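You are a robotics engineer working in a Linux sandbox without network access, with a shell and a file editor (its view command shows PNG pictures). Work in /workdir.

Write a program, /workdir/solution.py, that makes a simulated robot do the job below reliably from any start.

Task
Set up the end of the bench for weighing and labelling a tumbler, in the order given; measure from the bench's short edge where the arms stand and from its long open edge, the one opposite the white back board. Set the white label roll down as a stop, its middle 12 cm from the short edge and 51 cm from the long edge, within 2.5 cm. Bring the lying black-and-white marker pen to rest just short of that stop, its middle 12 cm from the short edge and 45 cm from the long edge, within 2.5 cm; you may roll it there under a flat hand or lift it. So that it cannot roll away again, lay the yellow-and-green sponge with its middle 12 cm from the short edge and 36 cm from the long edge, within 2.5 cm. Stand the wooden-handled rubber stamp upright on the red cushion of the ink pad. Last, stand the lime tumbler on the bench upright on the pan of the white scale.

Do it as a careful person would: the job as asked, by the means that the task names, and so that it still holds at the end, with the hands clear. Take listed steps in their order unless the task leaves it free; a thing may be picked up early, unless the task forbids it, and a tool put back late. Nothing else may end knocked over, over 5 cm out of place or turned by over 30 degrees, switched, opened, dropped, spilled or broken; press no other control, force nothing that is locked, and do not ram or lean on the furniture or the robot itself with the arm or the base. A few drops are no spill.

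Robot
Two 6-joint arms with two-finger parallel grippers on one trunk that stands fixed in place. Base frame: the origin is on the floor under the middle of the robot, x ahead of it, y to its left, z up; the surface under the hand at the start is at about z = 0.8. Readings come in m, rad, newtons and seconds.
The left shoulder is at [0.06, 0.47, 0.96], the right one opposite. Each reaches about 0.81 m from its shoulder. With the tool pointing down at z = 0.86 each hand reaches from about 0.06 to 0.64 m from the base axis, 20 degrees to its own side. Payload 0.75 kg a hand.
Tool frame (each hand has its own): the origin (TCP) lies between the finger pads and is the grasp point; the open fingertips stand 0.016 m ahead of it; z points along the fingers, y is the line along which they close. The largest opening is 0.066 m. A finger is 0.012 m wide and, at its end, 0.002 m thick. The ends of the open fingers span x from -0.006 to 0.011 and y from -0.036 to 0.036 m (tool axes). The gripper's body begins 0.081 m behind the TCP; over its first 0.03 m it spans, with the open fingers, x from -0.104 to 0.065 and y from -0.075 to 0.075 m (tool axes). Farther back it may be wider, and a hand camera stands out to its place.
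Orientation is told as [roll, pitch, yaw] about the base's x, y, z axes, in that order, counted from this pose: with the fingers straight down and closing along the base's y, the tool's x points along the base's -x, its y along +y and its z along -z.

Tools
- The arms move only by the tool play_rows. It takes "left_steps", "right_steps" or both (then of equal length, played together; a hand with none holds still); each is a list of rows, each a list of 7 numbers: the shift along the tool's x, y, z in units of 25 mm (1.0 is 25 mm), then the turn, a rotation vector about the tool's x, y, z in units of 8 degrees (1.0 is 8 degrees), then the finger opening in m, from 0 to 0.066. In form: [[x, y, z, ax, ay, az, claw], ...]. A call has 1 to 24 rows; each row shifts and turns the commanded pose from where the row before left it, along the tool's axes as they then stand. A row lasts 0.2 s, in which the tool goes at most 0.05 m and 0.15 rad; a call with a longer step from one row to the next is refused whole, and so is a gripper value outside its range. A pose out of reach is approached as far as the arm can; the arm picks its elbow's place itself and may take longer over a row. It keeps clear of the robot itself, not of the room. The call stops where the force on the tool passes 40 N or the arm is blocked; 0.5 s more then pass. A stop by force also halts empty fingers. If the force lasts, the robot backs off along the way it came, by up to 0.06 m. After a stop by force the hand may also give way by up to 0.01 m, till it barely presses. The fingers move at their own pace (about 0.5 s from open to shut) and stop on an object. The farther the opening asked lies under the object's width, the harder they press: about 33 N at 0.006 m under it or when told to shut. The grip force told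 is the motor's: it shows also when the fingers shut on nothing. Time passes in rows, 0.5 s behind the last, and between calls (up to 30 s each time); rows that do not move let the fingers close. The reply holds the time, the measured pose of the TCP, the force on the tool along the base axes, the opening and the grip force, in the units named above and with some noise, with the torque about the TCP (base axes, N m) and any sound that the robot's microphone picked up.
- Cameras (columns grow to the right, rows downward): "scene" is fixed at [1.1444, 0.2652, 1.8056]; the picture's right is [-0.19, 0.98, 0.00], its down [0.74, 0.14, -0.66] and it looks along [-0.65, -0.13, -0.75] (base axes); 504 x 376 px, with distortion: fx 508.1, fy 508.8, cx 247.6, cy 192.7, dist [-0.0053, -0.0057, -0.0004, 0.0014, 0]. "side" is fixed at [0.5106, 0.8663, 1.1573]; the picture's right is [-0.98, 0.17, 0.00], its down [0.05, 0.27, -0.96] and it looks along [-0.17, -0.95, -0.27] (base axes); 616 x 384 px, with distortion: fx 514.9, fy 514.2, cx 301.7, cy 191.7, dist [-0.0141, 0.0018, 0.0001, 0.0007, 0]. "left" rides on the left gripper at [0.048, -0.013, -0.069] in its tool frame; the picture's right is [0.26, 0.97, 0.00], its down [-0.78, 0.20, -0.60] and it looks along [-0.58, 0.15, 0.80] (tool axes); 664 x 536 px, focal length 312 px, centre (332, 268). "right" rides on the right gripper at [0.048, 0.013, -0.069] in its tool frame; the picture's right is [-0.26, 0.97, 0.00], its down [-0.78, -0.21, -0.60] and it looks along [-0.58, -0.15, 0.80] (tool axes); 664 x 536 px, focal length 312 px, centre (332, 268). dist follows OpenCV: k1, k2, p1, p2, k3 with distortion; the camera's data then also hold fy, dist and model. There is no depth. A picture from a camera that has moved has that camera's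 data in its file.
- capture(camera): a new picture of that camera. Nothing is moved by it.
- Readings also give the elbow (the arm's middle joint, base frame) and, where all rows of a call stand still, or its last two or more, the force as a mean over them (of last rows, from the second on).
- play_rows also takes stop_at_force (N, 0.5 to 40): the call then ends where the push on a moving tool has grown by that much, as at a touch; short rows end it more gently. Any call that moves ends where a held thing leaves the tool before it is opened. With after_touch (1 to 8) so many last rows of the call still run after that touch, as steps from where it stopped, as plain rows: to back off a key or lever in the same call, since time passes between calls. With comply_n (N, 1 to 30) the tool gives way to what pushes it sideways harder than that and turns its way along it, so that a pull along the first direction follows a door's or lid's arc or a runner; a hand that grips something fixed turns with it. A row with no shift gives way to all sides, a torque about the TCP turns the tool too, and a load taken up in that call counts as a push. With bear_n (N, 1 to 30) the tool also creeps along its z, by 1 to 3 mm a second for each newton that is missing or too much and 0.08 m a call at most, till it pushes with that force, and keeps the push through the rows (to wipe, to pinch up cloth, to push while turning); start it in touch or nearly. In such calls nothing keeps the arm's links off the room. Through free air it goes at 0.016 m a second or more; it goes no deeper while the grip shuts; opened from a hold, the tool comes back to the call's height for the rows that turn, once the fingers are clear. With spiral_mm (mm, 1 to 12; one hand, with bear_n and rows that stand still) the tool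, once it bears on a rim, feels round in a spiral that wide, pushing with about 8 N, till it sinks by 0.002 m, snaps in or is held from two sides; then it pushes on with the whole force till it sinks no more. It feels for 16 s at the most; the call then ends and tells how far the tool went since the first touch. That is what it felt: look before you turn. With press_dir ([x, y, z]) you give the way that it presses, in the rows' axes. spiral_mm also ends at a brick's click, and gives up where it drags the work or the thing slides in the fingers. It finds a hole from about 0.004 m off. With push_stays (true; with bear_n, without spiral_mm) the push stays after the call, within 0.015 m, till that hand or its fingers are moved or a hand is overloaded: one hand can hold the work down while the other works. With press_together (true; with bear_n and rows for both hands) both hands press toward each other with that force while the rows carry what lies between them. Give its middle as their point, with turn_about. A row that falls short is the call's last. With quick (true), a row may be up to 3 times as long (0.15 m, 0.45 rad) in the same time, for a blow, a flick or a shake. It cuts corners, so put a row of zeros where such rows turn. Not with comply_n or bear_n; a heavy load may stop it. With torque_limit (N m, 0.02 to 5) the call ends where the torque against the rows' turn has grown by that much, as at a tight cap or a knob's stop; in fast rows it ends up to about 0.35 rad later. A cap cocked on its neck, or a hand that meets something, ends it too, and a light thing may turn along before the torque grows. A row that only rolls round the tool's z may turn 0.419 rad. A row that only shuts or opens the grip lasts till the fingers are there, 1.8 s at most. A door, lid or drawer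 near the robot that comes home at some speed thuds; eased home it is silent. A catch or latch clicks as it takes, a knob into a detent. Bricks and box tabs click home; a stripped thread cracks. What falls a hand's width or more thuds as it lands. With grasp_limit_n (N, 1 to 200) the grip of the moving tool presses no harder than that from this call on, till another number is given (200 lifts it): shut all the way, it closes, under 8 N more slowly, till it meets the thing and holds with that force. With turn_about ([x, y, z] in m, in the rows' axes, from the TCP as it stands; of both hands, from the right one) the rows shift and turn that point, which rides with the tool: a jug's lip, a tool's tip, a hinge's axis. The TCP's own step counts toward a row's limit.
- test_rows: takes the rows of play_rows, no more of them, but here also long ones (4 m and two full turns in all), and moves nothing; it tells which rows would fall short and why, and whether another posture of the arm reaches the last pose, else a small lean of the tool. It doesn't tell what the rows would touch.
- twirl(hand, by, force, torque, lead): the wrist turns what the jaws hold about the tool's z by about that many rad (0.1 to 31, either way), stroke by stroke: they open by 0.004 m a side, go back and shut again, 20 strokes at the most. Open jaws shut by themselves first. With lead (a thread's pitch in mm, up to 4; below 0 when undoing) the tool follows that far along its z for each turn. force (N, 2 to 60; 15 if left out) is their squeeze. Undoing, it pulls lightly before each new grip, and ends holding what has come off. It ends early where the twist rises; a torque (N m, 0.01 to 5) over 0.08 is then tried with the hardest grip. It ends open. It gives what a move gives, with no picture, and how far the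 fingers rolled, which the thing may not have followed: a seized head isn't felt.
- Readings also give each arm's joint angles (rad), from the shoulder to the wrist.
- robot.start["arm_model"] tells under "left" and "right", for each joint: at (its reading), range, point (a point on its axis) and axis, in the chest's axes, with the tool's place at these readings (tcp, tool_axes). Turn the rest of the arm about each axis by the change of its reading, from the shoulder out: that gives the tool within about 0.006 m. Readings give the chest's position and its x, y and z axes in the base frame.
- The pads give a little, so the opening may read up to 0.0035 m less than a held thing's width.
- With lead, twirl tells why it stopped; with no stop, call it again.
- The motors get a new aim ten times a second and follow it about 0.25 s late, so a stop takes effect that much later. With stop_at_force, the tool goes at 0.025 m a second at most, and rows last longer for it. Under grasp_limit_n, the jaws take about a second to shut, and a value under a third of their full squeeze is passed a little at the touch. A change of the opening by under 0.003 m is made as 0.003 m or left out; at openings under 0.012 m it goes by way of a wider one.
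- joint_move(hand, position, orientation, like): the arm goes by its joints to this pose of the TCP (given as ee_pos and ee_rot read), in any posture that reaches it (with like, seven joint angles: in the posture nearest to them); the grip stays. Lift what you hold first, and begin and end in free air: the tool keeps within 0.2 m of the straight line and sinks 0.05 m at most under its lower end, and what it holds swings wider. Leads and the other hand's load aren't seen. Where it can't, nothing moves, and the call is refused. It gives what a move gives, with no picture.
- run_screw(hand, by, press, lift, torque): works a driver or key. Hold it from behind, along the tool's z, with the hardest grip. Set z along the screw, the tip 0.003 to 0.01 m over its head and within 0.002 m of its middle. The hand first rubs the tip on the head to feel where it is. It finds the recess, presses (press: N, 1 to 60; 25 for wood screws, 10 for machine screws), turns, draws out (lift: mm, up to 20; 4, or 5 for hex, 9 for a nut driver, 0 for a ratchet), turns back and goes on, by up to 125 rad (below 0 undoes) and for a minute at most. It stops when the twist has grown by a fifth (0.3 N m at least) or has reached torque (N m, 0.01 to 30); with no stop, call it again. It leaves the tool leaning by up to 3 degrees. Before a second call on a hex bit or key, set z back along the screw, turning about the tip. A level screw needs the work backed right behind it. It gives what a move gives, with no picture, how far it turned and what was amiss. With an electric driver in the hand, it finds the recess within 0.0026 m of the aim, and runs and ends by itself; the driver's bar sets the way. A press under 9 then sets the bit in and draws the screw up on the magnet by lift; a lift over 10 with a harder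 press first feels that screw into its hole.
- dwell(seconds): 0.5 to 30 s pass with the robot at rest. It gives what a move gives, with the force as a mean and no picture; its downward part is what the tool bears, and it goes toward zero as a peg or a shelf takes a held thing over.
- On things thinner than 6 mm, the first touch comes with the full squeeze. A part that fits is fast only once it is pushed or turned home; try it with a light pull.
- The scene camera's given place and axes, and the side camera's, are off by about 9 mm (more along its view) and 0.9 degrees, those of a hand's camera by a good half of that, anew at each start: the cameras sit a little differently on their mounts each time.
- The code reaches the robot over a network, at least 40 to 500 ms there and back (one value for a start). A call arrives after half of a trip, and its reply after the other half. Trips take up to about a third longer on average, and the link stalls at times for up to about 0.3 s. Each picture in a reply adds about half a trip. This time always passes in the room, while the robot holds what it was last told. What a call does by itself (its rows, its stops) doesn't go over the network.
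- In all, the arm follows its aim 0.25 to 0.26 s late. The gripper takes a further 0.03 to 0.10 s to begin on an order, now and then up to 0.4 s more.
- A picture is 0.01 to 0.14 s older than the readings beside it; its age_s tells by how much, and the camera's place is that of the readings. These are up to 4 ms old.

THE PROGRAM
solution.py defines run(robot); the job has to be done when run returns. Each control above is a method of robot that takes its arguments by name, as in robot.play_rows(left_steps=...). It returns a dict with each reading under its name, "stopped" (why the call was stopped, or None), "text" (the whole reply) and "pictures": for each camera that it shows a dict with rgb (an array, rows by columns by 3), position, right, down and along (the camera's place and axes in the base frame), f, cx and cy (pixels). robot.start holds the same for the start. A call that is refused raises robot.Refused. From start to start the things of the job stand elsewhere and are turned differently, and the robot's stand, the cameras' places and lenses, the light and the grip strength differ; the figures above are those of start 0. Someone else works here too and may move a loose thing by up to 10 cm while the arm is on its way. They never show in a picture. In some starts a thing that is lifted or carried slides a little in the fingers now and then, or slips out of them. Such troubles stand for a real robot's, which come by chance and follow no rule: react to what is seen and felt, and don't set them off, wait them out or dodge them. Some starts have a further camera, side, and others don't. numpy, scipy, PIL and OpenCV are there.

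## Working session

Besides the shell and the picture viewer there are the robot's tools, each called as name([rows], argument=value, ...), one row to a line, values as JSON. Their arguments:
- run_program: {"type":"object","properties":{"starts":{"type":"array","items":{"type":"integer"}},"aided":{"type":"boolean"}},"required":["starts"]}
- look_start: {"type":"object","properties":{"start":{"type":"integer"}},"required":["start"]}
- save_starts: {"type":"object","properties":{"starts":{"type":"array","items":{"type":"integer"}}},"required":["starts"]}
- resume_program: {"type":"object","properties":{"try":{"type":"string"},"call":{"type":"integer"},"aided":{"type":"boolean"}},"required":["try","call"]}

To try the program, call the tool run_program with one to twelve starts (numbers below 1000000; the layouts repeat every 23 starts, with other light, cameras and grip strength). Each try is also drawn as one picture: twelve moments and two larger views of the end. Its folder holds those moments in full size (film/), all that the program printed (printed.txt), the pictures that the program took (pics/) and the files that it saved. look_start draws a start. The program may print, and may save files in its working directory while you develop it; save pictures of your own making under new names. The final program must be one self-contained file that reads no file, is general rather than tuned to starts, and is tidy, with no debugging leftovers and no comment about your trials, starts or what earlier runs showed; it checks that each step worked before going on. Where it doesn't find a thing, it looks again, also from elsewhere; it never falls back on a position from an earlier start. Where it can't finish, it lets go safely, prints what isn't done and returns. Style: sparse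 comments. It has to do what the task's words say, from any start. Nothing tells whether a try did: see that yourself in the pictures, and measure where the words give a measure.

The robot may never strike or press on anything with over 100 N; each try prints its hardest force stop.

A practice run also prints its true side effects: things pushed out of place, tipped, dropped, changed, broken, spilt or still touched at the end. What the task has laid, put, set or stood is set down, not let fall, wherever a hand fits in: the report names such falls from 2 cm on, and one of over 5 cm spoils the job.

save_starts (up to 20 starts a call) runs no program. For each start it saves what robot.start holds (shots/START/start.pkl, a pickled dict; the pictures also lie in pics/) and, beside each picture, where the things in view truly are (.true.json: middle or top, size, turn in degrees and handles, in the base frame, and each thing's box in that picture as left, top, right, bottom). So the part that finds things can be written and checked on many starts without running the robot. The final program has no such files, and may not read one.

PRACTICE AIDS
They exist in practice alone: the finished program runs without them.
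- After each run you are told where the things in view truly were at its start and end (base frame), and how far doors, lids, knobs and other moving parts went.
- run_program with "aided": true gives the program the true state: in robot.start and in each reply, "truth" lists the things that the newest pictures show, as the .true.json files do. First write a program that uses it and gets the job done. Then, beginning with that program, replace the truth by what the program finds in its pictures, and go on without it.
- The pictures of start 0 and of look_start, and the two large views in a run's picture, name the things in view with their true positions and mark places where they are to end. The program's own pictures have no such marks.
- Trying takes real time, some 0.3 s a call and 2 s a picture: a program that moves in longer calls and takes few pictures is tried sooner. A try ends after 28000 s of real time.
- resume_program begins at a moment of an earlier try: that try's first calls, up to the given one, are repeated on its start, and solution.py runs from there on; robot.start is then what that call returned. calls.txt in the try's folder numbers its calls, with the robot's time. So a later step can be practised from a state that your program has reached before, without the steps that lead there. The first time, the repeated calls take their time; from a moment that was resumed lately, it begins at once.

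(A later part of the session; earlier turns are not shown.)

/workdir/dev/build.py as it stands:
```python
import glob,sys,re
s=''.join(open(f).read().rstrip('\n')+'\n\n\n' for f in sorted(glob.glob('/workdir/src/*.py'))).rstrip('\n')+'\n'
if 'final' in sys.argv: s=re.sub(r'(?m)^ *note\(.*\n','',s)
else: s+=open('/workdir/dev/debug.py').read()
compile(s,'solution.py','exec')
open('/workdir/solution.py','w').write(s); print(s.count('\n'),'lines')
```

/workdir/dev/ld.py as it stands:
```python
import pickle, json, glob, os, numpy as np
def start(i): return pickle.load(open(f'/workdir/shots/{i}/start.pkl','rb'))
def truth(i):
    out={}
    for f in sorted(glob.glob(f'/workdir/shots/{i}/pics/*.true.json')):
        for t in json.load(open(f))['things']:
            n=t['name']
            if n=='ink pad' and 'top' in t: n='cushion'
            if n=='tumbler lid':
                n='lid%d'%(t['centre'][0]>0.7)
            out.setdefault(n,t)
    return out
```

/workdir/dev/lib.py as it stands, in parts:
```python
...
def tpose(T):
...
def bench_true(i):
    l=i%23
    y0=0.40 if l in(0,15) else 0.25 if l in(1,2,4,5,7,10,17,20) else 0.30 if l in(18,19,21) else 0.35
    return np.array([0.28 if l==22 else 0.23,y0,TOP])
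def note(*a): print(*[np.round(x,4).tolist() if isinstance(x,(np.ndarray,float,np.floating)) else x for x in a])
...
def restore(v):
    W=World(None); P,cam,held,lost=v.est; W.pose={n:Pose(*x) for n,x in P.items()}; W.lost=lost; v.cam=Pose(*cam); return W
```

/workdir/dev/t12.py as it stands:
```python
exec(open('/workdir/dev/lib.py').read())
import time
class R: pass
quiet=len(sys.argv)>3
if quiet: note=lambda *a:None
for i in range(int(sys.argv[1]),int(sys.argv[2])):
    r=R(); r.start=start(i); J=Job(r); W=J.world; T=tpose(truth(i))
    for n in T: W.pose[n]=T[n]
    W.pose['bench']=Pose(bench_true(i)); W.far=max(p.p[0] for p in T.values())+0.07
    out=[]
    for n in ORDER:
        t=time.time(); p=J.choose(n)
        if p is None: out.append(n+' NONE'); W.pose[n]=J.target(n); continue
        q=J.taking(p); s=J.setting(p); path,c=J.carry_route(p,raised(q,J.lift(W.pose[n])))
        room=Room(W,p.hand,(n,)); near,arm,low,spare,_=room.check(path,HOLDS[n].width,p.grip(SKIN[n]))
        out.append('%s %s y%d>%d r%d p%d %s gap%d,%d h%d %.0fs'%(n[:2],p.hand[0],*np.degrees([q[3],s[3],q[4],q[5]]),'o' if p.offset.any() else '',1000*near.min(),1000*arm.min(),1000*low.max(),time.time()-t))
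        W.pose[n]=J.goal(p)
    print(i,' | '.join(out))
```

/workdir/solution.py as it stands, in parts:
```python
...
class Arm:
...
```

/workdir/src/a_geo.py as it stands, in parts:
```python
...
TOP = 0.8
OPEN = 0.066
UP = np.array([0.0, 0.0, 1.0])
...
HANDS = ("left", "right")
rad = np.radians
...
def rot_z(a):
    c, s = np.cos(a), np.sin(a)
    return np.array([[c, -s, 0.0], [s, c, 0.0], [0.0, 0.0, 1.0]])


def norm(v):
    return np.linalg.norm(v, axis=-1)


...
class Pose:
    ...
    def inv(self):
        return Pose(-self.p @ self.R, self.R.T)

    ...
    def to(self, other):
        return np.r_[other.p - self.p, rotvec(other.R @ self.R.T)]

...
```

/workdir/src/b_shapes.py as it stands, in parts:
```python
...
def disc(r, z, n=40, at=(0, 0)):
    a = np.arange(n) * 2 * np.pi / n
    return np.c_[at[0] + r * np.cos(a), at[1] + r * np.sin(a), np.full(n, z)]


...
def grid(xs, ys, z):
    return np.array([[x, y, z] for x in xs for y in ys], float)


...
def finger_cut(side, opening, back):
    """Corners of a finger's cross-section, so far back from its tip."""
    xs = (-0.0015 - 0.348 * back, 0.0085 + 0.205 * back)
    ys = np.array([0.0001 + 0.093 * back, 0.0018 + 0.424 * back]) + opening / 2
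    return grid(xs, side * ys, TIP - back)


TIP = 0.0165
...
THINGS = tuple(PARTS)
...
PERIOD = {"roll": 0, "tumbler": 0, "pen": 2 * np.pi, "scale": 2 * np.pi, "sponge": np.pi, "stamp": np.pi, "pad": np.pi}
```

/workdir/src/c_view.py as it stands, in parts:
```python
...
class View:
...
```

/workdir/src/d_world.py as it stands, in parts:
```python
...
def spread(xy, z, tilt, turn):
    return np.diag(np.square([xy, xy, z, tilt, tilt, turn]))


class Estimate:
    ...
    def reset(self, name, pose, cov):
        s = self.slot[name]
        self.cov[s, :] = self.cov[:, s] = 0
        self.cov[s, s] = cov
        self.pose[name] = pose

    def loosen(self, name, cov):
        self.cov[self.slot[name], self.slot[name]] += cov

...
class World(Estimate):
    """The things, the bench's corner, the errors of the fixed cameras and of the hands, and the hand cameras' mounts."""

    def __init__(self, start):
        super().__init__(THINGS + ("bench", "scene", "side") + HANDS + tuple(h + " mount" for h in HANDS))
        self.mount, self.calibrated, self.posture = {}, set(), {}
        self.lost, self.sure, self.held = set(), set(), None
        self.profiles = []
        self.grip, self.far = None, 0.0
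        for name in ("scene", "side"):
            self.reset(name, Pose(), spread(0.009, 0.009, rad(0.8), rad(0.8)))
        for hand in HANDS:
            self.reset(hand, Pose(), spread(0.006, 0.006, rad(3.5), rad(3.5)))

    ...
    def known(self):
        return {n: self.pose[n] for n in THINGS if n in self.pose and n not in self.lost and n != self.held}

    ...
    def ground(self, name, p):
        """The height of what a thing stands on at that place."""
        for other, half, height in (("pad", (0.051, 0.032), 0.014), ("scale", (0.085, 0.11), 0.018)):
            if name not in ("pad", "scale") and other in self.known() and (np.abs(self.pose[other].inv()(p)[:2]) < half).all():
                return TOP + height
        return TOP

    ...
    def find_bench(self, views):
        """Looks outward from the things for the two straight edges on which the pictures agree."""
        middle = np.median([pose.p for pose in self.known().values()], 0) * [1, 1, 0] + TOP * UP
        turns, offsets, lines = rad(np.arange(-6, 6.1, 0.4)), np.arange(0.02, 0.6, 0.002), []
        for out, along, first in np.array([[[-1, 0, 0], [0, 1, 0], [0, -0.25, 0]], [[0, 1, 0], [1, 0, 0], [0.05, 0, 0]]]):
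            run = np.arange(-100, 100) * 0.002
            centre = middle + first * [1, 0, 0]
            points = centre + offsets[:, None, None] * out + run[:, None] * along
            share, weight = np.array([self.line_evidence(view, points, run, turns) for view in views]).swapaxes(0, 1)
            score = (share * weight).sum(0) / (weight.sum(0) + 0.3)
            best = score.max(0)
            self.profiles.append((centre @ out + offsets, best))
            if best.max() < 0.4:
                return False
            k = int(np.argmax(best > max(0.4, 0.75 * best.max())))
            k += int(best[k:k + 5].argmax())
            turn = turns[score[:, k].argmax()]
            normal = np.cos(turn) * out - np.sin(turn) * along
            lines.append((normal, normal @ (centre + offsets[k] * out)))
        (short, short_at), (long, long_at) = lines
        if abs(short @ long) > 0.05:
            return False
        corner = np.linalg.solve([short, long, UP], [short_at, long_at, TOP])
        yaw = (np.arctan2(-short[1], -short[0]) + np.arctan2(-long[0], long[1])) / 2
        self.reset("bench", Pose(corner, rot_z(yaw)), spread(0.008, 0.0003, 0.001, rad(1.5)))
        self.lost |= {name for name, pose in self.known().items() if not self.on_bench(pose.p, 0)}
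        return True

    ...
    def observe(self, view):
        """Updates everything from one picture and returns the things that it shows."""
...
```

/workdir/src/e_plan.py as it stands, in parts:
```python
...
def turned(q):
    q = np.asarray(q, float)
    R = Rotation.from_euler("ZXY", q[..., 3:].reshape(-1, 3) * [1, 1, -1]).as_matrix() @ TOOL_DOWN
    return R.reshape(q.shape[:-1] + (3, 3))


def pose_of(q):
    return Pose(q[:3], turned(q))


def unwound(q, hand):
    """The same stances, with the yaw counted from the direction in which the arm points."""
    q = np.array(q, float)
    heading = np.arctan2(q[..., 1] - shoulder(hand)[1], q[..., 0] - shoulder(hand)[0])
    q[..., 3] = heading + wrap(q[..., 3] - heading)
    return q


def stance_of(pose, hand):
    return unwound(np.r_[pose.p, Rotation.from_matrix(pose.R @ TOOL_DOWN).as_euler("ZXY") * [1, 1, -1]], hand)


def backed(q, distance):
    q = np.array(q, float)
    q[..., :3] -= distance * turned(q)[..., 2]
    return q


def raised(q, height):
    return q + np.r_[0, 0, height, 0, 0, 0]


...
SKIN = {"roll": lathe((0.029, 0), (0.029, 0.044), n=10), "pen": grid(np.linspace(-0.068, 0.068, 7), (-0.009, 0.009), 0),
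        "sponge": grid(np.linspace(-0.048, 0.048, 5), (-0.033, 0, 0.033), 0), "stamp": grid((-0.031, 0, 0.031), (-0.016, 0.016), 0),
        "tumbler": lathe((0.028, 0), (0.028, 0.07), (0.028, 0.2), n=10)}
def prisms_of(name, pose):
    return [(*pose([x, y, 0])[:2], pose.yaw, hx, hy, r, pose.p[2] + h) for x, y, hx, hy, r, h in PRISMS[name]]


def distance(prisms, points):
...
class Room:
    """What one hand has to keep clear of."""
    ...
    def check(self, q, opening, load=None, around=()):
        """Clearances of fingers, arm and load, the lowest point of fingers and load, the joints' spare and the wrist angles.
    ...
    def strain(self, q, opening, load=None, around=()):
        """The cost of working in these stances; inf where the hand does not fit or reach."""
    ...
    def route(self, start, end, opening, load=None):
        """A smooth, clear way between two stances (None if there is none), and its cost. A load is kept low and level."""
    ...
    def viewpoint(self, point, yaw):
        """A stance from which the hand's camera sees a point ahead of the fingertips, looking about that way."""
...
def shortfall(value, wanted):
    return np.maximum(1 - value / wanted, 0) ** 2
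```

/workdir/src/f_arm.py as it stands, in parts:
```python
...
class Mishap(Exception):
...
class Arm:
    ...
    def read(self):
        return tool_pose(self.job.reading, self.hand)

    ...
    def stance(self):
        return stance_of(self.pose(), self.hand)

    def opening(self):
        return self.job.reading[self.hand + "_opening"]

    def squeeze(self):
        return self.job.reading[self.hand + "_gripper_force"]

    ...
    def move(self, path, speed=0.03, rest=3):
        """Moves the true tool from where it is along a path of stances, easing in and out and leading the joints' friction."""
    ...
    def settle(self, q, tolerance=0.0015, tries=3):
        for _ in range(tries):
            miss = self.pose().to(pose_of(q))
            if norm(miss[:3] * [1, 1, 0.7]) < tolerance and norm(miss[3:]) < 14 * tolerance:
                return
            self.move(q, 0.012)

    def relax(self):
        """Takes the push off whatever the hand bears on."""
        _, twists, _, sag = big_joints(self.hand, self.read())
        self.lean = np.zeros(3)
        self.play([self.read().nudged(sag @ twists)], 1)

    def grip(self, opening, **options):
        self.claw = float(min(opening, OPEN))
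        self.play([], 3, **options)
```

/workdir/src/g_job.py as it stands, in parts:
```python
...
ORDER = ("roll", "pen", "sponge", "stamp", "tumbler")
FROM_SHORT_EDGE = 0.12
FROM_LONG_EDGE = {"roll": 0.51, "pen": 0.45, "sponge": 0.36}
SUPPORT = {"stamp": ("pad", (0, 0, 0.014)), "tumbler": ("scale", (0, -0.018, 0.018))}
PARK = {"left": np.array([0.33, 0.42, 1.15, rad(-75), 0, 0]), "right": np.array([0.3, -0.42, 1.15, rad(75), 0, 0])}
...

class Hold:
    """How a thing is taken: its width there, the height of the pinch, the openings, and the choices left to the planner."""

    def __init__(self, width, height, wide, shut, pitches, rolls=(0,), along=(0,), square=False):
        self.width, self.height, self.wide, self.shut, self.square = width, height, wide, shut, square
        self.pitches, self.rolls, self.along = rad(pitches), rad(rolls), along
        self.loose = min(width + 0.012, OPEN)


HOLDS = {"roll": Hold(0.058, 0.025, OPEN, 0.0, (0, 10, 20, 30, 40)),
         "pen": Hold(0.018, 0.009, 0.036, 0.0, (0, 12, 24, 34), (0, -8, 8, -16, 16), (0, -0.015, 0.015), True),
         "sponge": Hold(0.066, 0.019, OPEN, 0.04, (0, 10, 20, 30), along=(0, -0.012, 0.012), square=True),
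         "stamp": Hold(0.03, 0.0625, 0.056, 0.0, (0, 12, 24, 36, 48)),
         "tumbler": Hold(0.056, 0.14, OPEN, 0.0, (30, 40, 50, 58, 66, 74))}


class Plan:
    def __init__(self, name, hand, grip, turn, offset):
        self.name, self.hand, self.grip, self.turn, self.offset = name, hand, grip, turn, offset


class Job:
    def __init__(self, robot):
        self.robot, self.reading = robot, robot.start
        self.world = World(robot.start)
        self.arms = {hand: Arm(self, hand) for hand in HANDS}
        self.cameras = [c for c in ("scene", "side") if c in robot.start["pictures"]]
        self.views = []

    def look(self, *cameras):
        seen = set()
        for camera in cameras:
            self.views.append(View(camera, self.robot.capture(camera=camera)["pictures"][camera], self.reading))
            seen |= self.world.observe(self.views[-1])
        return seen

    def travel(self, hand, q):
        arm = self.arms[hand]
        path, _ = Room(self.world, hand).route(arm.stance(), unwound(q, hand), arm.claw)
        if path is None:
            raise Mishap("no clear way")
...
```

View /workdir/shots/18/pics/000_scene.png

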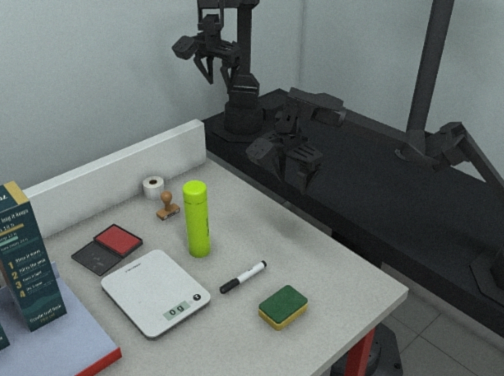

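```bash
cd /workdir && python - <<'E'
s=open('src/g_job.py').read()
i=s.index('class Hold:')
head=s[:i]
new='''class Hold:
    """How a thing is taken: its width there, the height of the pinch, the openings, and the choices left to the planner."""

    def __init__(self, width, height, wide, pitches, rolls=(0,), along=(0,), square=False, soft=False):
        self.width, self.height, self.wide, self.square, self.soft = width, height, wide, square, soft
        self.pitches, self.rolls, self.along = rad(pitches), rad(rolls), along
        self.loose, self.shut = min(width + 0.012, OPEN), width - 0.021 if soft else 0.0

    def holds(self, opening, squeeze):
        return squeeze > 1.5 if self.soft else squeeze > 10 and -0.006 < opening - self.width < 0.003


HOLDS = {"roll": Hold(0.058, 0.025, OPEN, (0, 10, 20, 30, 35, 40, -30, -38)),
         "pen": Hold(0.018, 0.009, 0.036, (0, 12, 24, 34), (0, -8, 8, -16, 16), (0, -0.015, 0.015), square=True),
         "sponge": Hold(0.066, 0.019, OPEN, (0, 10, 20, 30), square=True, soft=True),
         "stamp": Hold(0.03, 0.0625, 0.056, (0, 12, 24, 36, 48)),
         "tumbler": Hold(0.056, 0.14, OPEN, (30, 40, 50, 58, 66, 74))}


def hooking(q, side):
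    """Stances that bring the open fingers round a thing as wide as they are: one goes down beside it and nudges it
    along, and the hand then rolls the other one down."""
    tip = np.array([0.0085, side * OPEN / 2, TIP])
    out, end = side * turned(q)[:, 1], pose_of(q)(tip)
    path = []
    for aside, above, roll in ((0.005, 0.032, 12), (0.005, 0.015, 12), (-0.003, 0.015, 12), (-0.005, 0.014, 0), (-0.006, 0, 0)):
        step = q - [0, 0, 0, 0, side * rad(roll), 0]
        step[:3] = end + aside * out + above * UP - turned(step) @ tip
        path.append(step)
    return np.array(path)


class Plan:
    """One thing's move: the hand, the thing's pose in it, and where it is set down (from its goal, or aside on the bench)."""

    def __init__(self, name, hand, grip, place, aside, layout):
        self.name, self.hand, self.grip, self.place, self.aside, self.layout = name, hand, grip, place, aside, layout
        self.hold = HOLDS[name]


class Planner:
    def __init__(self, world):
        self.world = world

    def target(self, name, aside=False):
        bench = self.world.pose["bench"]
        if aside or name not in SUPPORT:
            return Pose(bench([0, 0, 0] if aside else [FROM_SHORT_EDGE, -FROM_LONG_EDGE[name], 0]), rot_z(bench.yaw))
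        support, place = SUPPORT[name]
        return Pose(self.world.pose[support](place), rot_z(self.world.pose[support].yaw))

    def goal(self, plan):
        return self.target(plan.name, plan.aside) * plan.place

    def in_place(self, name):
        if not {name, SUPPORT.get(name, [name])[0]} <= set(self.world.known()):
            return False
        there = self.target(name).inv() * self.world.pose[name]
        if name == "stamp":
            return (np.abs(there(SKIN[name])[:, :2]) < (0.05, 0.032)).all()
        return norm(there.p[:2]) < (0.04 if name == "tumbler" else 0.015)

    def places(self, name):
        """The offsets and turns with which a thing may be set down at its goal, with their costs."""
        leeway = {"pen": (0, -7, 7, -14, 14), "sponge": (0, -12, 12, -24, 24, -36, 36), "stamp": (0, -10, 10, -20, 20)}.get(name)
        turns = [(rad(a + b), (a / 18) ** 2) for a in leeway for b in (0, 180)] if leeway else [(rad(a), 0) for a in range(0, 360, 20)]
        step = {"tumbler": 0.022, "stamp": 0}.get(name, 0.007)
        offsets = np.vstack([np.zeros(3), disc(step, 0, 8)]) if step else np.zeros((1, 3))
        room = Room(self.world, "left", (name, SUPPORT.get(name, [None])[0]))
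        for turn, cost in turns:
            for offset in offsets:
                gap = distance(room.prisms, (self.target(name) * Pose(offset, rot_z(turn)))(SKIN[name])).min()
                if gap > 0.003:
                    yield Pose(offset, rot_z(turn)), cost + 0.8 * offset.any() + 4 * shortfall(gap, 0.015)

    def spare_places(self, name):
        """Free places on the bench, away from where the thing is and from the goals, and near the middle of both arms."""
        world, bench = self.world, self.target(name, True)
        prisms = Room(world, "left").prisms + [p for n in FROM_LONG_EDGE for p in prisms_of(n, self.target(n))]
        spots = grid(np.arange(0.07, 0.4, 0.02), np.arange(-0.64, -0.06, 0.02), 0)
        points = bench(spots)
        gap = distance(prisms, points) - norm(SKIN[name][:, :2]).max()
        costs = 5 * shortfall(gap, 0.13 if name == "tumbler" else 0.07) + 2 * norm(points - world.pose[name].p) + 3 * norm(points - [0.42, 0, TOP])
        for k in [k for k in np.argsort(costs) if gap[k] > 0.012][:36:3]:
            for turn in rad(np.arange(0, 360, 20)):
                yield Pose(spots[k], rot_z(turn)), costs[k]

    def takes(self, name):
        """The stances in which a thing may be taken, with their costs."""
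        hold, pose = HOLDS[name], self.world.pose[name]
        yaws = pose.yaw + rad([0, 180] if hold.square else np.arange(0, 360, 15))
        yaw, roll, pitch, along = (a.ravel() for a in np.meshgrid(yaws, hold.rolls, hold.pitches, hold.along))
        q = np.c_[pose(np.c_[along, 0 * along, 0 * along + hold.height]), yaw, roll, pitch]
        R = turned(q)
        q[:, :3] -= R @ PINCH
        tips = np.vstack([finger_cut(side, hold.wide, 0) for side in (-1, 1)])
        q[:, 2] = np.maximum(q[:, 2], pose.p[2] + 0.0015 - (R[:, 2] @ tips.T).min(1))
        return q, (roll / rad(13)) ** 2 + (along / 0.02) ** 2 + 0.6 * np.abs(pitch - hold.pitches[0]) / rad(30)

    def hook(self, hand, name, q):
        """The cost and the path of the better way to hook a thing."""
        room = Room(self.world, hand, (name,))
        paths = [hooking(q, side) for side in (-1, 1)]
        return min(((room.strain(np.vstack([backed(p[0], 0.05), p]), OPEN).mean(), p) for p in paths), key=lambda o: o[0])

    def choose(self, name, aside=False):
        """The best way to take a thing and set it down: its cost and its plan (None if there is none)."""
        hold, pose, target = HOLDS[name], self.world.pose[name], self.target(name, aside)
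        takes, costs = self.takes(name)
        places = list(self.spare_places(name) if aside else self.places(name))
        if not places:
            return np.inf, None
        goals, goal_cost = [target * place for place, _ in places], np.array([cost for _, cost in places])
        swing = np.array([goal.yaw - pose.yaw for goal in goals])
        options = []
        for hand in HANDS:
            room = Room(self.world, hand, (name,))
            around = prisms_of(name, pose)
            taking = costs + np.mean([room.strain(backed(takes, d), hold.wide, around=around) for d in (0, 0, 0.03, 0.06, 0.1)], 0) * 2
            if hold.soft:
                taking += [self.hook(hand, name, q)[0] for q in takes]
            good = np.flatnonzero(np.isfinite(taking))
            if not len(good):
                continue
            sets = np.repeat(takes[good, None], len(goals), 1)
            sets[..., :3] = np.einsum("gij,kj->kgi", np.array([rot_z(a) for a in swing]), takes[good, :3] - pose.p) + [g.p for g in goals]
            sets[..., 3] += swing
            sets = unwound(sets, hand)
            spare = room.spare(sets)
            rough = taking[good, None] + goal_cost + 0.35 * np.abs(sets[..., 3] - unwound(takes[good], hand)[:, None, 3])
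            order = np.argsort(np.where(spare > 0, rough + 3 * shortfall(spare, 0.35), np.inf).ravel())[:min((spare > 0).sum(), 2500)]
            k, g = np.unravel_index(order, rough.shape)
            total = rough[k, g] + np.mean([room.strain(backed(sets[k, g], d), hold.loose) for d in (0, 0, 0.03, 0.06, 0.09)], 0) * 2
            options += [(total[i], hand, good[k[i]], g[i], sets[k[i], g[i]]) for i in np.flatnonzero(np.isfinite(total))]
        best, tried = (np.inf, None), []
        for cost, hand, k, g, q in sorted(options, key=lambda o: o[0]):
            key = np.r_[hand == "left", takes[k, 3] * 2, takes[k, 5] * 8, q[3] * 2, q[:2] * 20]
            if any(np.abs(key - other).max() < 0.9 for other in tried):
                continue
            if cost + 0.5 > best[0] or len(tried) >= (12 if best[1] is None else 4):
                break
            tried.append(key)
            plan = Plan(name, hand, pose_of(takes[k]).inv() * pose, places[g][0], aside, self.world.known())
            _, way = self.carry_route(plan, raised(unwound(takes[k], hand), lift(pose)))
            best = min(best, (cost + way, plan), key=lambda b: b[0])
            note("   option", name, hand, np.degrees(unwound(takes[k], hand)[3:]).round(), np.degrees(q[3]).round(), places[g][0].p, cost, way)
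        return best

    def next_move(self, name):
        """Brings the thing to its goal if there is room; else sets aside what is in the way, or the thing itself."""
        world = self.world
        cost, plan = self.choose(name)
        for other in ORDER[ORDER.index(name) + 1:] if cost > 10 else ():
            if other in world.known():
                world.lost.add(other)
                freer = self.choose(name)[0]
                world.lost.discard(other)
                if freer + 6 < cost:
                    extra, clearing = self.choose(other, True)
                    if freer + extra + 3 < cost:
                        cost, plan = freer + extra + 3, clearing
        return plan or self.choose(name, True)[1]

    def setting(self, plan):
        return stance_of(self.goal(plan) * plan.grip.inv(), plan.hand)

    def taking(self, plan):
        return stance_of(self.world.pose[plan.name] * plan.grip.inv(), plan.hand)

    def carry_route(self, plan, start):
        end = raised(self.setting(plan), lift(self.goal(plan)))
        return Room(self.world, plan.hand, (plan.name,)).route(start, end, plan.hold.width, plan.grip(SKIN[plan.name]))

    def approach(self, plan):
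        """The stances from just clear of the thing to round it."""
        q = self.taking(plan)
        return self.hook(plan.hand, plan.name, q)[1] if plan.hold.soft else np.array([backed(q, standoff(plan)), q])

    def outdated(self, plan):
        return any(name not in plan.layout or norm(pose.p - plan.layout[name].p) > 0.02 for name, pose in self.world.known().items())


def lift(pose):
    return max(TOP + 0.028 - pose.p[2], 0.018)


def standoff(plan):
    """How far back along the fingers their tips are clear of the thing."""
    backs = np.arange(0.02, 0.15, 0.005)
    tips = plan.grip.inv()(np.c_[0 * backs, 0 * backs, TIP - backs])
    return backs[np.argmax(distance(prisms_of(plan.name, Pose()), tips) > 0.011)]


class Job:
    def __init__(self, robot):
        self.robot, self.reading = robot, robot.start
        self.world = World()
        self.planner = Planner(self.world)
        self.arms = {hand: Arm(self, hand) for hand in HANDS}
        self.cameras = [c for c in ("scene", "side") if c in robot.start["pictures"]]
        self.views = []

    def look(self, *cameras):
        seen = set()
        for camera in cameras:
            self.views.append(View(camera, self.robot.capture(camera=camera)["pictures"][camera], self.reading))
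            seen |= self.world.observe(self.views[-1])
        return seen

    def travel(self, hand, q):
        arm = self.arms[hand]
        path = None if q is None else Room(self.world, hand).route(arm.stance(), unwound(q, hand), arm.claw)[0]
        if path is None:
            raise Mishap("no clear way")
        arm.move(path[1:])

    def park(self, hand):
        if norm(self.arms[hand].pose().p - PARK[hand][:3]) > 0.04:
            self.travel(hand, PARK[hand])

    def peer(self, hand, x, y, yaw):
        self.travel(hand, Room(self.world, hand).viewpoint([x, y, TOP], rad(yaw)))
        return self.look(hand)

    def survey(self):
        world = self.world
        for camera in self.cameras + list(HANDS):
            self.views.append(View(camera, self.robot.start["pictures"][camera], self.reading))
            world.observe(self.views[-1])
        y = np.clip(max(pose.p[1] for pose in world.known().values()), 0.05, 0.3)
        for hand, spots in (("right", [(0.4, y - 0.37, 0)]), ("left", [(0.42, y + 0.06, 60), (0.35, y + 0.02, -5)])):
            for spot in spots:
                self.peer(hand, *spot)
            self.park(hand)
            self.look(hand)
        self.look(*self.cameras)
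        world.find_bench(self.views)
        self.find(*THINGS)
        world.far = max(pose.p[0] for pose in world.known().values()) + 0.07

    def find(self, *names):
        """Looks from more and more places until these things are known."""
        for hand, spots in SEARCH.items():
            for spot in spots:
                if set(names) <= set(self.world.known()):
                    return
                self.park(OTHER[hand])
                self.peer(hand, *spot)

    def take(self, plan):
        world, planner, arm, name, hold = self.world, self.planner, self.arms[plan.hand], plan.name, plan.hold
        self.park(OTHER[plan.hand])
        arm.claw = OPEN
        self.travel(plan.hand, backed(planner.approach(plan)[0], 0.06))
        for _ in range(2):
            world.loosen(name, spread(0.002, 0, 0, rad(2) if PERIOD[name] else 0))
            if name not in self.look(plan.hand):
                raise Mishap(f"the {name} is not where it was")
            if planner.outdated(plan):
                raise Mishap("something has moved")
            path = planner.approach(plan)
            arm.settle(path[0], 0.0012)
        if hold.wide < OPEN:
            arm.grip(hold.wide)
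        if hold.soft:
            for q in path[1:-1]:
                arm.move(q, 0.004)
                self.robot.capture(camera=plan.hand)
        arm.move(path[-1], 0.007)
        arm.settle(path[-1], 0.0025, 1)
        self.robot.capture(camera=plan.hand)
        arm.grip(hold.shut)
        note("  gripped", arm.opening(), arm.squeeze(), 1000 * arm.pose().to(pose_of(path[-1])))
        if not hold.holds(arm.opening(), arm.squeeze()):
            raise Mishap(f"the fingers did not get the {name}")
        plan.grip = arm.pose().inv() * world.pose[name]
        plan.grip.p[1] -= plan.grip([0, 0, hold.height])[1]
        world.held, world.grip = name, (plan.hand, plan.grip)

    def put(self, plan):
        world, planner, arm, name, hold = self.world, self.planner, self.arms[plan.hand], plan.name, plan.hold
        up = raised(arm.stance(), lift(world.pose[name]))
        path, _ = planner.carry_route(plan, up)
        arm.move(up, 0.01)
        note("  lifted", arm.opening(), arm.squeeze())
        self.look(plan.hand)
        arm.move(path[1:], 0.02)
        note("  carried", arm.opening(), arm.squeeze())
        self.look("scene", plan.hand)
        q = planner.setting(plan)
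        arm.move(raised(q, 0.012), 0.008)
        arm.settle(raised(q, 0.01), 0.002, 1)
        self.set_down(arm, q)
        self.let_go(plan)
        self.look(plan.hand)

    @staticmethod
    def set_down(arm, q):
        """Lowers the hand until it falls behind its command: then the thing stands."""
        for depth in np.arange(0.006, 0.03, 0.005):
            arm.move(raised(q, -depth), 0.004)
            if arm.stance()[2] > q[2] - depth + 0.003:
                break
        note("  set", 1000 * arm.pose().to(pose_of(q)))
        arm.relax()

    def let_go(self, plan):
        world, arm, name = self.world, self.arms[plan.hand], plan.name
        pose = arm.pose() * plan.grip
        arm.grip(plan.hold.loose)
        if world.held:
            world.held = None
            place = Pose([*pose.p[:2], world.ground(name, pose.p)], rot_z(pose.yaw))
            world.reset(name, place, spread(0.005, 0.0003, 0.003, 0.1 if PERIOD[name] else 0))
        arm.move(backed(arm.stance(), standoff(plan)), 0.01, rest=0)
        arm.claw = OPEN
        arm.move(backed(arm.stance(), 0.04), 0.015)

    def bring(self, name):
        for _ in range(4):
            if self.planner.in_place(name):
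                note("PLACED", name, 1000 * (self.planner.target(name).inv() * self.world.pose[name]).p)
                return
            plan = self.planner.next_move(name)
            note("PLAN", plan.name, plan.hand, "aside" * plan.aside)
            try:
                self.take(plan)
                self.put(plan)
            except Mishap as mishap:
                note("MISHAP", mishap)
                print("MISHAP", plan.name, mishap)
                self.robot.capture(camera=plan.hand)
                self.let_go(plan)
                self.look(plan.hand, *self.cameras)


def run(robot):
    job = Job(robot)
    job.survey()
    for name in ORDER:
        job.bring(name)
    for hand in HANDS:
        job.park(hand)
    job.look(*job.cameras)
'''
head=head.replace('PINCH =','''SEARCH = {"right": [(0.62, -0.05, 25), (0.6, -0.28, 0), (0.38, -0.28, 0), (0.42, -0.05, 45)],
          "left": [(0.62, 0.08, -30), (0.6, 0.28, 0), (0.38, 0.22, 0), (0.42, 0.0, -45)]}
OTHER = {"left": "right", "right": "left"}
PINCH =''')
open('src/g_job.py','w').write(head+new)
s=open('src/d_world.py').read()
s=s.replace('def __init__(self, start):\n        super().__init__(THINGS','def __init__(self):\n        super().__init__(THINGS').replace("        self.profiles = []\n","").replace("            self.profiles.append((centre @ out + offsets, best))\n","")
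open('src/d_world.py','w').write(s)
s=open('dev/lib.py').read().replace('World(None)','World()'); open('dev/lib.py','w').write(s)
open('dev/t12.py','w').write('''exec(open('/workdir/dev/lib.py').read())
import time
quiet=len(sys.argv)>3
if quiet: note=lambda *a:None
def simulate(W):
    J=Planner(W); out=[]; ok=True
    for name in ORDER:
      for _ in range(4):
        t=time.time(); c0=J.choose(name)[0]; p=J.next_move(name)
        if p is None: out.append(name+' NONE'); W.pose[name]=J.target(name); ok=False; break
        n=p.name
        q=J.taking(p); s=J.setting(p); path,c=J.carry_route(p,raised(q,lift(W.pose[n])))
        room=Room(W,p.hand,(n,)); near,arm,low,spare,_=room.check(path,HOLDS[n].width,p.grip(SKIN[n]))
        out.append('%s %s c%.1f y%d>%d r%d p%d %s gap%d,%d h%d'%(n[:2],p.hand[0],c0,*np.degrees([q[3],s[3],q[4],q[5]]),'ASIDE'+str((1000*p.place.p[:2]).round()) if p.aside else 'o' if p.place.p.any() else '',1000*near.min(),1000*arm.min(),1000*low.max()))
        W.pose[n]=J.goal(p)
        if not p.aside: break
      else: ok=False
    return ok,out
def world_of(i):
    W=World(); T=tpose(truth(i))
    for n in T: W.pose[n]=T[n]
    W.pose['bench']=Pose(bench_true(i)); W.far=max(p.p[0] for p in T.values())+0.07
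    return W
if __name__=='__main__':
  for i in range(int(sys.argv[1]),int(sys.argv[2])):
    print(i,' | '.join(simulate(world_of(i))[1]))
''')
E
export OMP_NUM_THREADS=1 OPENBLAS_NUM_THREADS=1; (python dev/t12.py 0 12 q > /tmp/a.txt 2>&1 &  python dev/t12.py 12 23 q > /tmp/b.txt 2>&1; wait); cat /tmp/a.txt /tmp/b.txt; python dev/build.py
```

```text
0 ro r c1.3 y108>75 r0 p19  gap30,39 h28 | pe l c3.4 y0>0 r-7 p12 o gap14,46 h34 | sp l c1.1 y0>0 r0 p9  gap23,32 h34 | st r c1.8 y40>48 r0 p36  gap16,26 h35 | tu l c1.2 y-26>-20 r0 p40  gap14,36 h35
1 ro r c0.4 y42>54 r0 p0  gap24,40 h31 | pe r c2.8 y0>0 r0 p24 o gap18,35 h30 | sp l c4.5 y0>-23 r0 p29  gap25,74 h33 | st r c2.9 y64>35 r0 p36  gap16,32 h35 | tu r c2.4 y56>34 r0 p50  gap14,53 h35
2 ro r c1.0 y79>74 r0 p-30  gap42,46 h28 | pe r c1.7 y0>0 r-7 p0 o gap20,35 h28 | sp l c4.7 y0>-23 r0 p29  gap26,74 h32 | st r c0.9 y-36>-18 r0 p12  gap11,48 h35 | tu r c1.8 y4>19 r0 p50  gap14,60 h35
3 ro r c1.4 y118>104 r0 p-30  gap31,33 h28 | pe r c2.6 y0>0 r0 p24 o gap20,41 h28 | sp l c1.0 y0>0 r0 p9  gap41,57 h28 | st r c2.5 y-19>-22 r0 p36  gap16,26 h35 | tu r c2.8 y14>24 r0 p49 o gap15,76 h35
4 ro r c1.2 y104>104 r0 p-29  gap33,35 h28 | pe r c3.1 y0>-6 r-7 p24  gap19,31 h28 | sp l c4.8 y0>-23 r0 p29  gap34,46 h28 | st r c1.9 y-46>27 r0 p23  gap16,27 h35 | tu r c1.8 y5>15 r0 p50  gap14,62 h35
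5 ro r c0.2 y20>29 r0 p0  gap55,68 h28 | pe r c2.4 y0>0 r0 p24 o gap20,41 h28 | sp l c4.6 y0>-23 r0 p29  gap25,53 h33 | st r c2.0 y2>-60 r0 p24  gap16,28 h35 | tu r c1.5 y15>24 r0 p50  gap15,57 h35
6 ro r c0.2 y75>75 r0 p0  gap49,31 h28 | pe l c3.3 y0>-13 r-7 p24  gap20,37 h30 | sp l c1.1 y0>0 r0 p9  gap34,34 h28 | st r c5.7 y-103>48 r0 p36  gap16,25 h35 | tu r c2.3 y9>34 r0 p50  gap15,81 h35
7 ro r c0.3 y60>59 r0 p0  gap42,45 h28 | pe r c1.9 y0>0 r-7 p12  gap15,34 h28 | sp l c4.6 y0>-23 r0 p29  gap31,74 h32 | st r c2.1 y52>11 r0 p36  gap16,29 h35 | tu r c1.8 y0>20 r0 p50  gap15,113 h35
8 ro r c0.3 y63>75 r0 p0  gap59,37 h29 | pe l c3.4 y0>-7 r-7 p34  gap19,31 h31 | sp l c1.3 y0>0 r0 p19  gap41,33 h28 | st r c1.6 y45>-43 r0 p12  gap11,44 h35 | tu r c2.2 y71>44 r0 p49  gap15,46 h35
9 ro r c3.5 y102>105 r0 p-29  gap4,8 h35 | pe r c2.1 y0>0 r0 p12 o gap21,28 h30 | sp l c1.4 y0>0 r0 p19  gap41,41 h28 | st r c1.6 y23>-31 r0 p24  gap16,36 h35 | tu r c2.0 y21>39 r0 p50  gap14,51 h35
10 ro r c1.3 y118>104 r0 p-29  gap37,39 h28 | pe r c1.9 y0>0 r0 p12 o gap21,39 h30 | sponge NONE | st r c1.1 y44>-1 r0 p12  gap15,25 h35 | tu r c1.6 y43>35 r0 p39  gap14,32 h35
11 ro r c0.1 y34>34 r0 p0  gap53,44 h28 | pe l c3.2 y0>-7 r-15 p24  gap17,38 h28 | sp l c1.3 y0>0 r0 p19  gap41,41 h32 | st r c3.0 y8>13 r0 p36  gap16,22 h35 | tu r c2.5 y21>39 r0 p50 o gap15,101 h35
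12 ro r c1.8 y146>134 r0 p-30  gap12,29 h35 | pe l c3.3 y0>-13 r-7 p24  gap20,45 h28 | sp l c1.0 y0>0 r0 p9  gap34,45 h30 | st r c1.6 y25>-33 r0 p24  gap16,35 h35 | tu r c2.5 y35>29 r0 p50 o gap14,71 h35
13 ro r c2.2 y134>130 r0 p-38  gap24,24 h28 | pe r c2.5 y0>0 r0 p24 o gap20,34 h28 | sp l c1.1 y0>0 r0 p9  gap41,55 h28 | st r c3.9 y81>-22 r0 p36  gap16,26 h35 | tu r c3.2 y63>29 r0 p50 o gap15,79 h35
14 ro r c1.2 y131>130 r0 p-30  gap35,43 h28 | pe r c2.8 y0>0 r-7 p24 o gap21,26 h31 | sp l c1.0 y0>0 r0 p9  gap41,51 h28 | st r c2.3 y51>-2 r0 p24  gap16,29 h35 | tu r c2.6 y17>29 r0 p50 o gap14,77 h35
15 ro r c0.1 y53>44 r0 p0  gap74,86 h28 | pe l c5.6 y0>0 r-15 p0  gap6,13 h39 | sp l c6.1 y0>12 r0 p29  gap14,16 h34 | st r c2.8 y25>19 r0 p47  gap7,29 h35 | tu l c1.0 y-31>-30 r0 p29  gap15,40 h35
16 ro r c0.3 y14>29 r0 p0  gap26,35 h32 | pe l c3.4 y0>-13 r-7 p24  gap20,56 h28 | sp l c1.3 y0>0 r0 p9  gap34,25 h32 | st r c1.6 y-9>-8 r0 p24  gap16,25 h35 | tu r c2.0 y11>30 r0 p50  gap14,55 h35
17 ro r c1.2 y112>115 r0 p-29  gap46,53 h28 | pe r c1.6 y0>0 r-7 p0  gap16,41 h28 | sp l c4.6 y0>-23 r0 p29  gap31,74 h32 | st r c3.3 y-46>-20 r0 p48  gap16,33 h35 | tu r c2.0 y6>34 r0 p50  gap14,111 h35
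18 st r cinf y31>29 r0 p0 ASIDE[  70. -620.] gap22,48 h29 | ro r c2.2 y100>105 r0 p-38  gap2,19 h28 | pe r c4.6 y0>-13 r7 p34  gap18,48 h29 | sp l c2.3 y0>-12 r0 p29  gap43,74 h28 | st r c2.9 y-60>41 r0 p24  gap16,29 h35 | tu r c2.7 y63>29 r0 p49  gap15,55 h35
19 ro r c0.1 y34>45 r0 p0  gap83,65 h28 | pe l c5.5 y0>-14 r-15 p34  gap17,54 h29 | sp l c2.3 y0>-11 r0 p29  gap43,74 h28 | st r c2.7 y0>5 r0 p24  gap16,21 h35 | tu r c1.7 y14>35 r0 p49  gap14,53 h35
20 ro r c0.4 y-13>-10 r0 p0  gap56,37 h28 | pe r c2.7 y0>0 r0 p24 o gap20,28 h31 | sp l c4.7 y0>-23 r0 p29  gap25,63 h31 | st r c3.4 y-108>37 r0 p24  gap16,35 h35 | tu r c2.4 y8>19 r0 p49  gap15,60 h35
21 ro r c1.2 y93>79 r0 p-29  gap20,27 h28 | pe r c4.6 y0>-14 r7 p34  gap18,47 h28 | sponge NONE | st r c1.9 y-18>-30 r0 p24  gap16,26 h35 | tu r c2.5 y19>20 r0 p50 o gap14,75 h35
22 ro r c0.2 y53>55 r0 p0  gap28,32 h28 | pe r c1.9 y0>0 r0 p12 o gap21,38 h28 | sp l c1.9 y0>0 r0 p29  gap41,43 h30 | st r c1.8 y-43>-26 r0 p24  gap16,34 h35 | tu r c1.8 y24>29 r0 p50  gap15,55 h35
1478 lines
```

```bash
cd /workdir && sed -i 's/"sponge": Hold(0.066, 0.019, OPEN, (0, 10, 20, 30),/"sponge": Hold(0.066, 0.019, OPEN, (0, 10, 20, 30, 38),/' src/g_job.py && export OMP_NUM_THREADS=1 OPENBLAS_NUM_THREADS=1; (python dev/t12.py 10 11 q &  python dev/t12.py 21 22 q; wait);  python dev/build.py
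```

```text
21 ro r c1.2 y93>79 r0 p-29  gap20,27 h28 | pe r c4.6 y0>-14 r7 p34  gap18,47 h28 | sp l c3.1 y0>0 r0 p38  gap26,59 h29 | st r c1.9 y-18>-30 r0 p24  gap16,26 h35 | tu r c2.5 y19>20 r0 p50 o gap14,75 h35
10 ro r c1.3 y118>104 r0 p-29  gap37,39 h28 | pe r c1.9 y0>0 r0 p12 o gap21,39 h30 | sp l c4.6 y0>-11 r0 p38  gap26,61 h34 | st r c1.1 y44>-1 r0 p12  gap15,25 h35 | tu r c1.6 y43>35 r0 p39  gap14,32 h35
1478 lines
```

run_program(starts=[0,10,18], aided=true)

```text
start 0: the program ran to its end; ended at 338 s after 156 calls; force stops 0; side effects: sponge was dropped, not set down; sponge was let fall 9 cm into its place; picture: runs/009_start0/film.png
truly, at the start (base frame, m): label roll middle [0.36, 0.04, 0.822], turned 33.0 degrees; marker pen middle [0.35, 0.25, 0.809], turned 0.0 degrees; sponge middle [0.441, 0.328, 0.816]; rubber stamp middle [0.452, 0.058, 0.839], turned -94.0 degrees; ink pad top [0.529, -0.04, 0.814], turned -87.0 degrees; lime travel tumbler middle [0.429, 0.138, 0.897], turned -86.0 degrees; kitchen scale pan top [0.605, 0.172, 0.818], turned 180.0 degrees; tumbler lid middle [0.429, 0.138, 0.985], turned -86.0 degrees; ink pad middle [0.565, -0.038, 0.808], turned -87.0 degrees; kitchen scale tare button middle [0.55, 0.276, 0.819], slid to -0.0 (shut 0.0, open 0.002); kitchen scale middle [0.605, 0.19, 0.809], turned 180.0 degrees; tumbler lid middle [0.78, -0.08, 0.985], turned 180.0 degrees
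truly, at the end (base frame, m): label roll middle [0.355, -0.106, 0.822], turned 52.0 degrees; marker pen middle [0.349, -0.044, 0.809], turned 6.0 degrees; sponge middle [0.336, 0.16, 0.816]; rubber stamp middle [0.532, -0.039, 0.853], turned -87.0 degrees; ink pad top [0.529, -0.04, 0.814], turned -87.0 degrees; lime travel tumbler middle [0.612, 0.181, 0.915], turned -85.0 degrees; kitchen scale pan top [0.605, 0.172, 0.818], turned 180.0 degrees; tumbler lid middle [0.612, 0.181, 1.003], turned -85.0 degrees; kitchen scale tare button middle [0.55, 0.276, 0.819], slid to -0.0 (shut 0.0, open 0.002)
truly, parts that move: kitchen scale tare button slides from 0 (shut) to 2 (open) mm: -0 at the start, -0 to -0 on the way, -0 at the end; right counter flask box lid turns from 0 (shut) to 170 (open) degrees: -0 at the start, -0 to -0 on the way, -0 at the end; middle counter flask box lid turns from 0 (shut) to 170 (open) degrees: -0 at the start, -0 to -0 on the way, -0 at the end
MISHAP roll something has moved
MISHAP stamp something has moved
calls 156 pictures 58 cpu 41

start 10: the program ran to its end; ended at 260 s after 144 calls; force stops 0; side effects: none; picture: runs/009_start10/film.png
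truly, at the start (base frame, m): label roll middle [0.376, -0.411, 0.822], turned -46.0 degrees; marker pen middle [0.412, -0.061, 0.809], turned 0.0 degrees; sponge middle [0.574, 0.062, 0.816]; rubber stamp middle [0.462, -0.336, 0.839], turned 75.0 degrees; ink pad top [0.606, -0.327, 0.814], turned -151.0 degrees; lime travel tumbler middle [0.507, -0.173, 0.897], turned -92.0 degrees; kitchen scale pan top [0.652, -0.148, 0.818], turned -180.0 degrees; tumbler lid middle [0.507, -0.173, 0.985], turned -92.0 degrees; ink pad middle [0.624, -0.359, 0.808], turned -151.0 degrees
truly, at the end (base frame, m): label roll middle [0.353, -0.258, 0.822], turned -44.0 degrees; marker pen middle [0.354, -0.186, 0.809], turned 0.0 degrees; sponge middle [0.35, -0.103, 0.816]; rubber stamp middle [0.608, -0.327, 0.853], turned 30.0 degrees; ink pad top [0.606, -0.327, 0.814], turned -151.0 degrees; lime travel tumbler middle [0.651, -0.148, 0.915], turned -112.0 degrees; kitchen scale pan top [0.652, -0.148, 0.818], turned -180.0 degrees
truly, parts that move: kitchen scale tare button slides from 0 (shut) to 2 (open) mm: -0 at the start, -0 to -0 on the way, -0 at the end; top drawer unit drawer slides from 0 (shut) to 455 (open) mm: 0 at the start, 0 to 0 on the way, 0 at the end; right counter flask box lid turns from 0 (shut) to 170 (open) degrees: -0 at the start, -0 to -0 on the way, -0 at the end
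calls 144 pictures 47 cpu 33

start 18: the program ran to its end; ended at 379 s after 233 calls; force stops 0; side effects: tumbler tipped; picture: runs/009_start18/film.png
truly, at the start (base frame, m): label roll middle [0.466, -0.399, 0.822], turned 115.0 degrees; bench top top [0.95, -0.19, 0.8], turned -90.0 degrees; marker pen middle [0.497, 0.021, 0.809], turned 0.0 degrees; sponge middle [0.497, 0.153, 0.816]; rubber stamp middle [0.488, -0.298, 0.839], turned -179.0 degrees; ink pad top [0.65, -0.288, 0.814], turned -78.0 degrees; lime travel tumbler middle [0.513, -0.126, 0.897], turned -147.0 degrees; kitchen scale pan top [0.676, -0.098, 0.818], turned 180.0 degrees; tumbler lid middle [0.513, -0.126, 0.985], turned -147.0 degrees; kitchen scale tare button middle [0.621, 0.006, 0.819], slid to -0.0 (shut 0.0, open 0.002); kitchen scale middle [0.676, -0.08, 0.809], turned 180.0 degrees
truly, at the end (base frame, m): label roll middle [0.354, -0.213, 0.822], turned 152.0 degrees; bench top top [0.95, -0.19, 0.8], turned -90.0 degrees; marker pen middle [0.497, 0.021, 0.809], turned 0.0 degrees; sponge middle [0.495, 0.147, 0.816]; rubber stamp middle [0.654, -0.287, 0.853], turned 113.0 degrees; ink pad top [0.65, -0.288, 0.814], turned -78.0 degrees; lime travel tumbler middle [0.648, -0.184, 0.845], turned -59.0 degrees; kitchen scale pan top [0.676, -0.098, 0.818], turned -180.0 degrees
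truly, parts that move: kitchen scale tare button slides from 0 (shut) to 2 (open) mm: -0 at the start, -0 to -0 on the way, -0 at the end; top drawer unit drawer slides from 0 (shut) to 455 (open) mm: 0 at the start, 0 to 0 on the way, 0 at the end; right counter flask box lid turns from 0 (shut) to 170 (open) degrees: -0 at the start, -0 to -0 on the way, -0 at the end
MISHAP pen something has moved
MISHAP pen something has moved
MISHAP pen something has moved
MISHAP pen something has moved
MISHAP sponge stopped in row 2 (left hand): the held thing left the tool
MISHAP sponge stopped in row 2 (left hand): the held thing left the tool
MISHAP sponge stopped in row 2 (left hand): the held thing left the tool
MISHAP sponge stopped in row 2 (left hand): the held thing left the tool
calls 233 pictures 94 cpu 47
```

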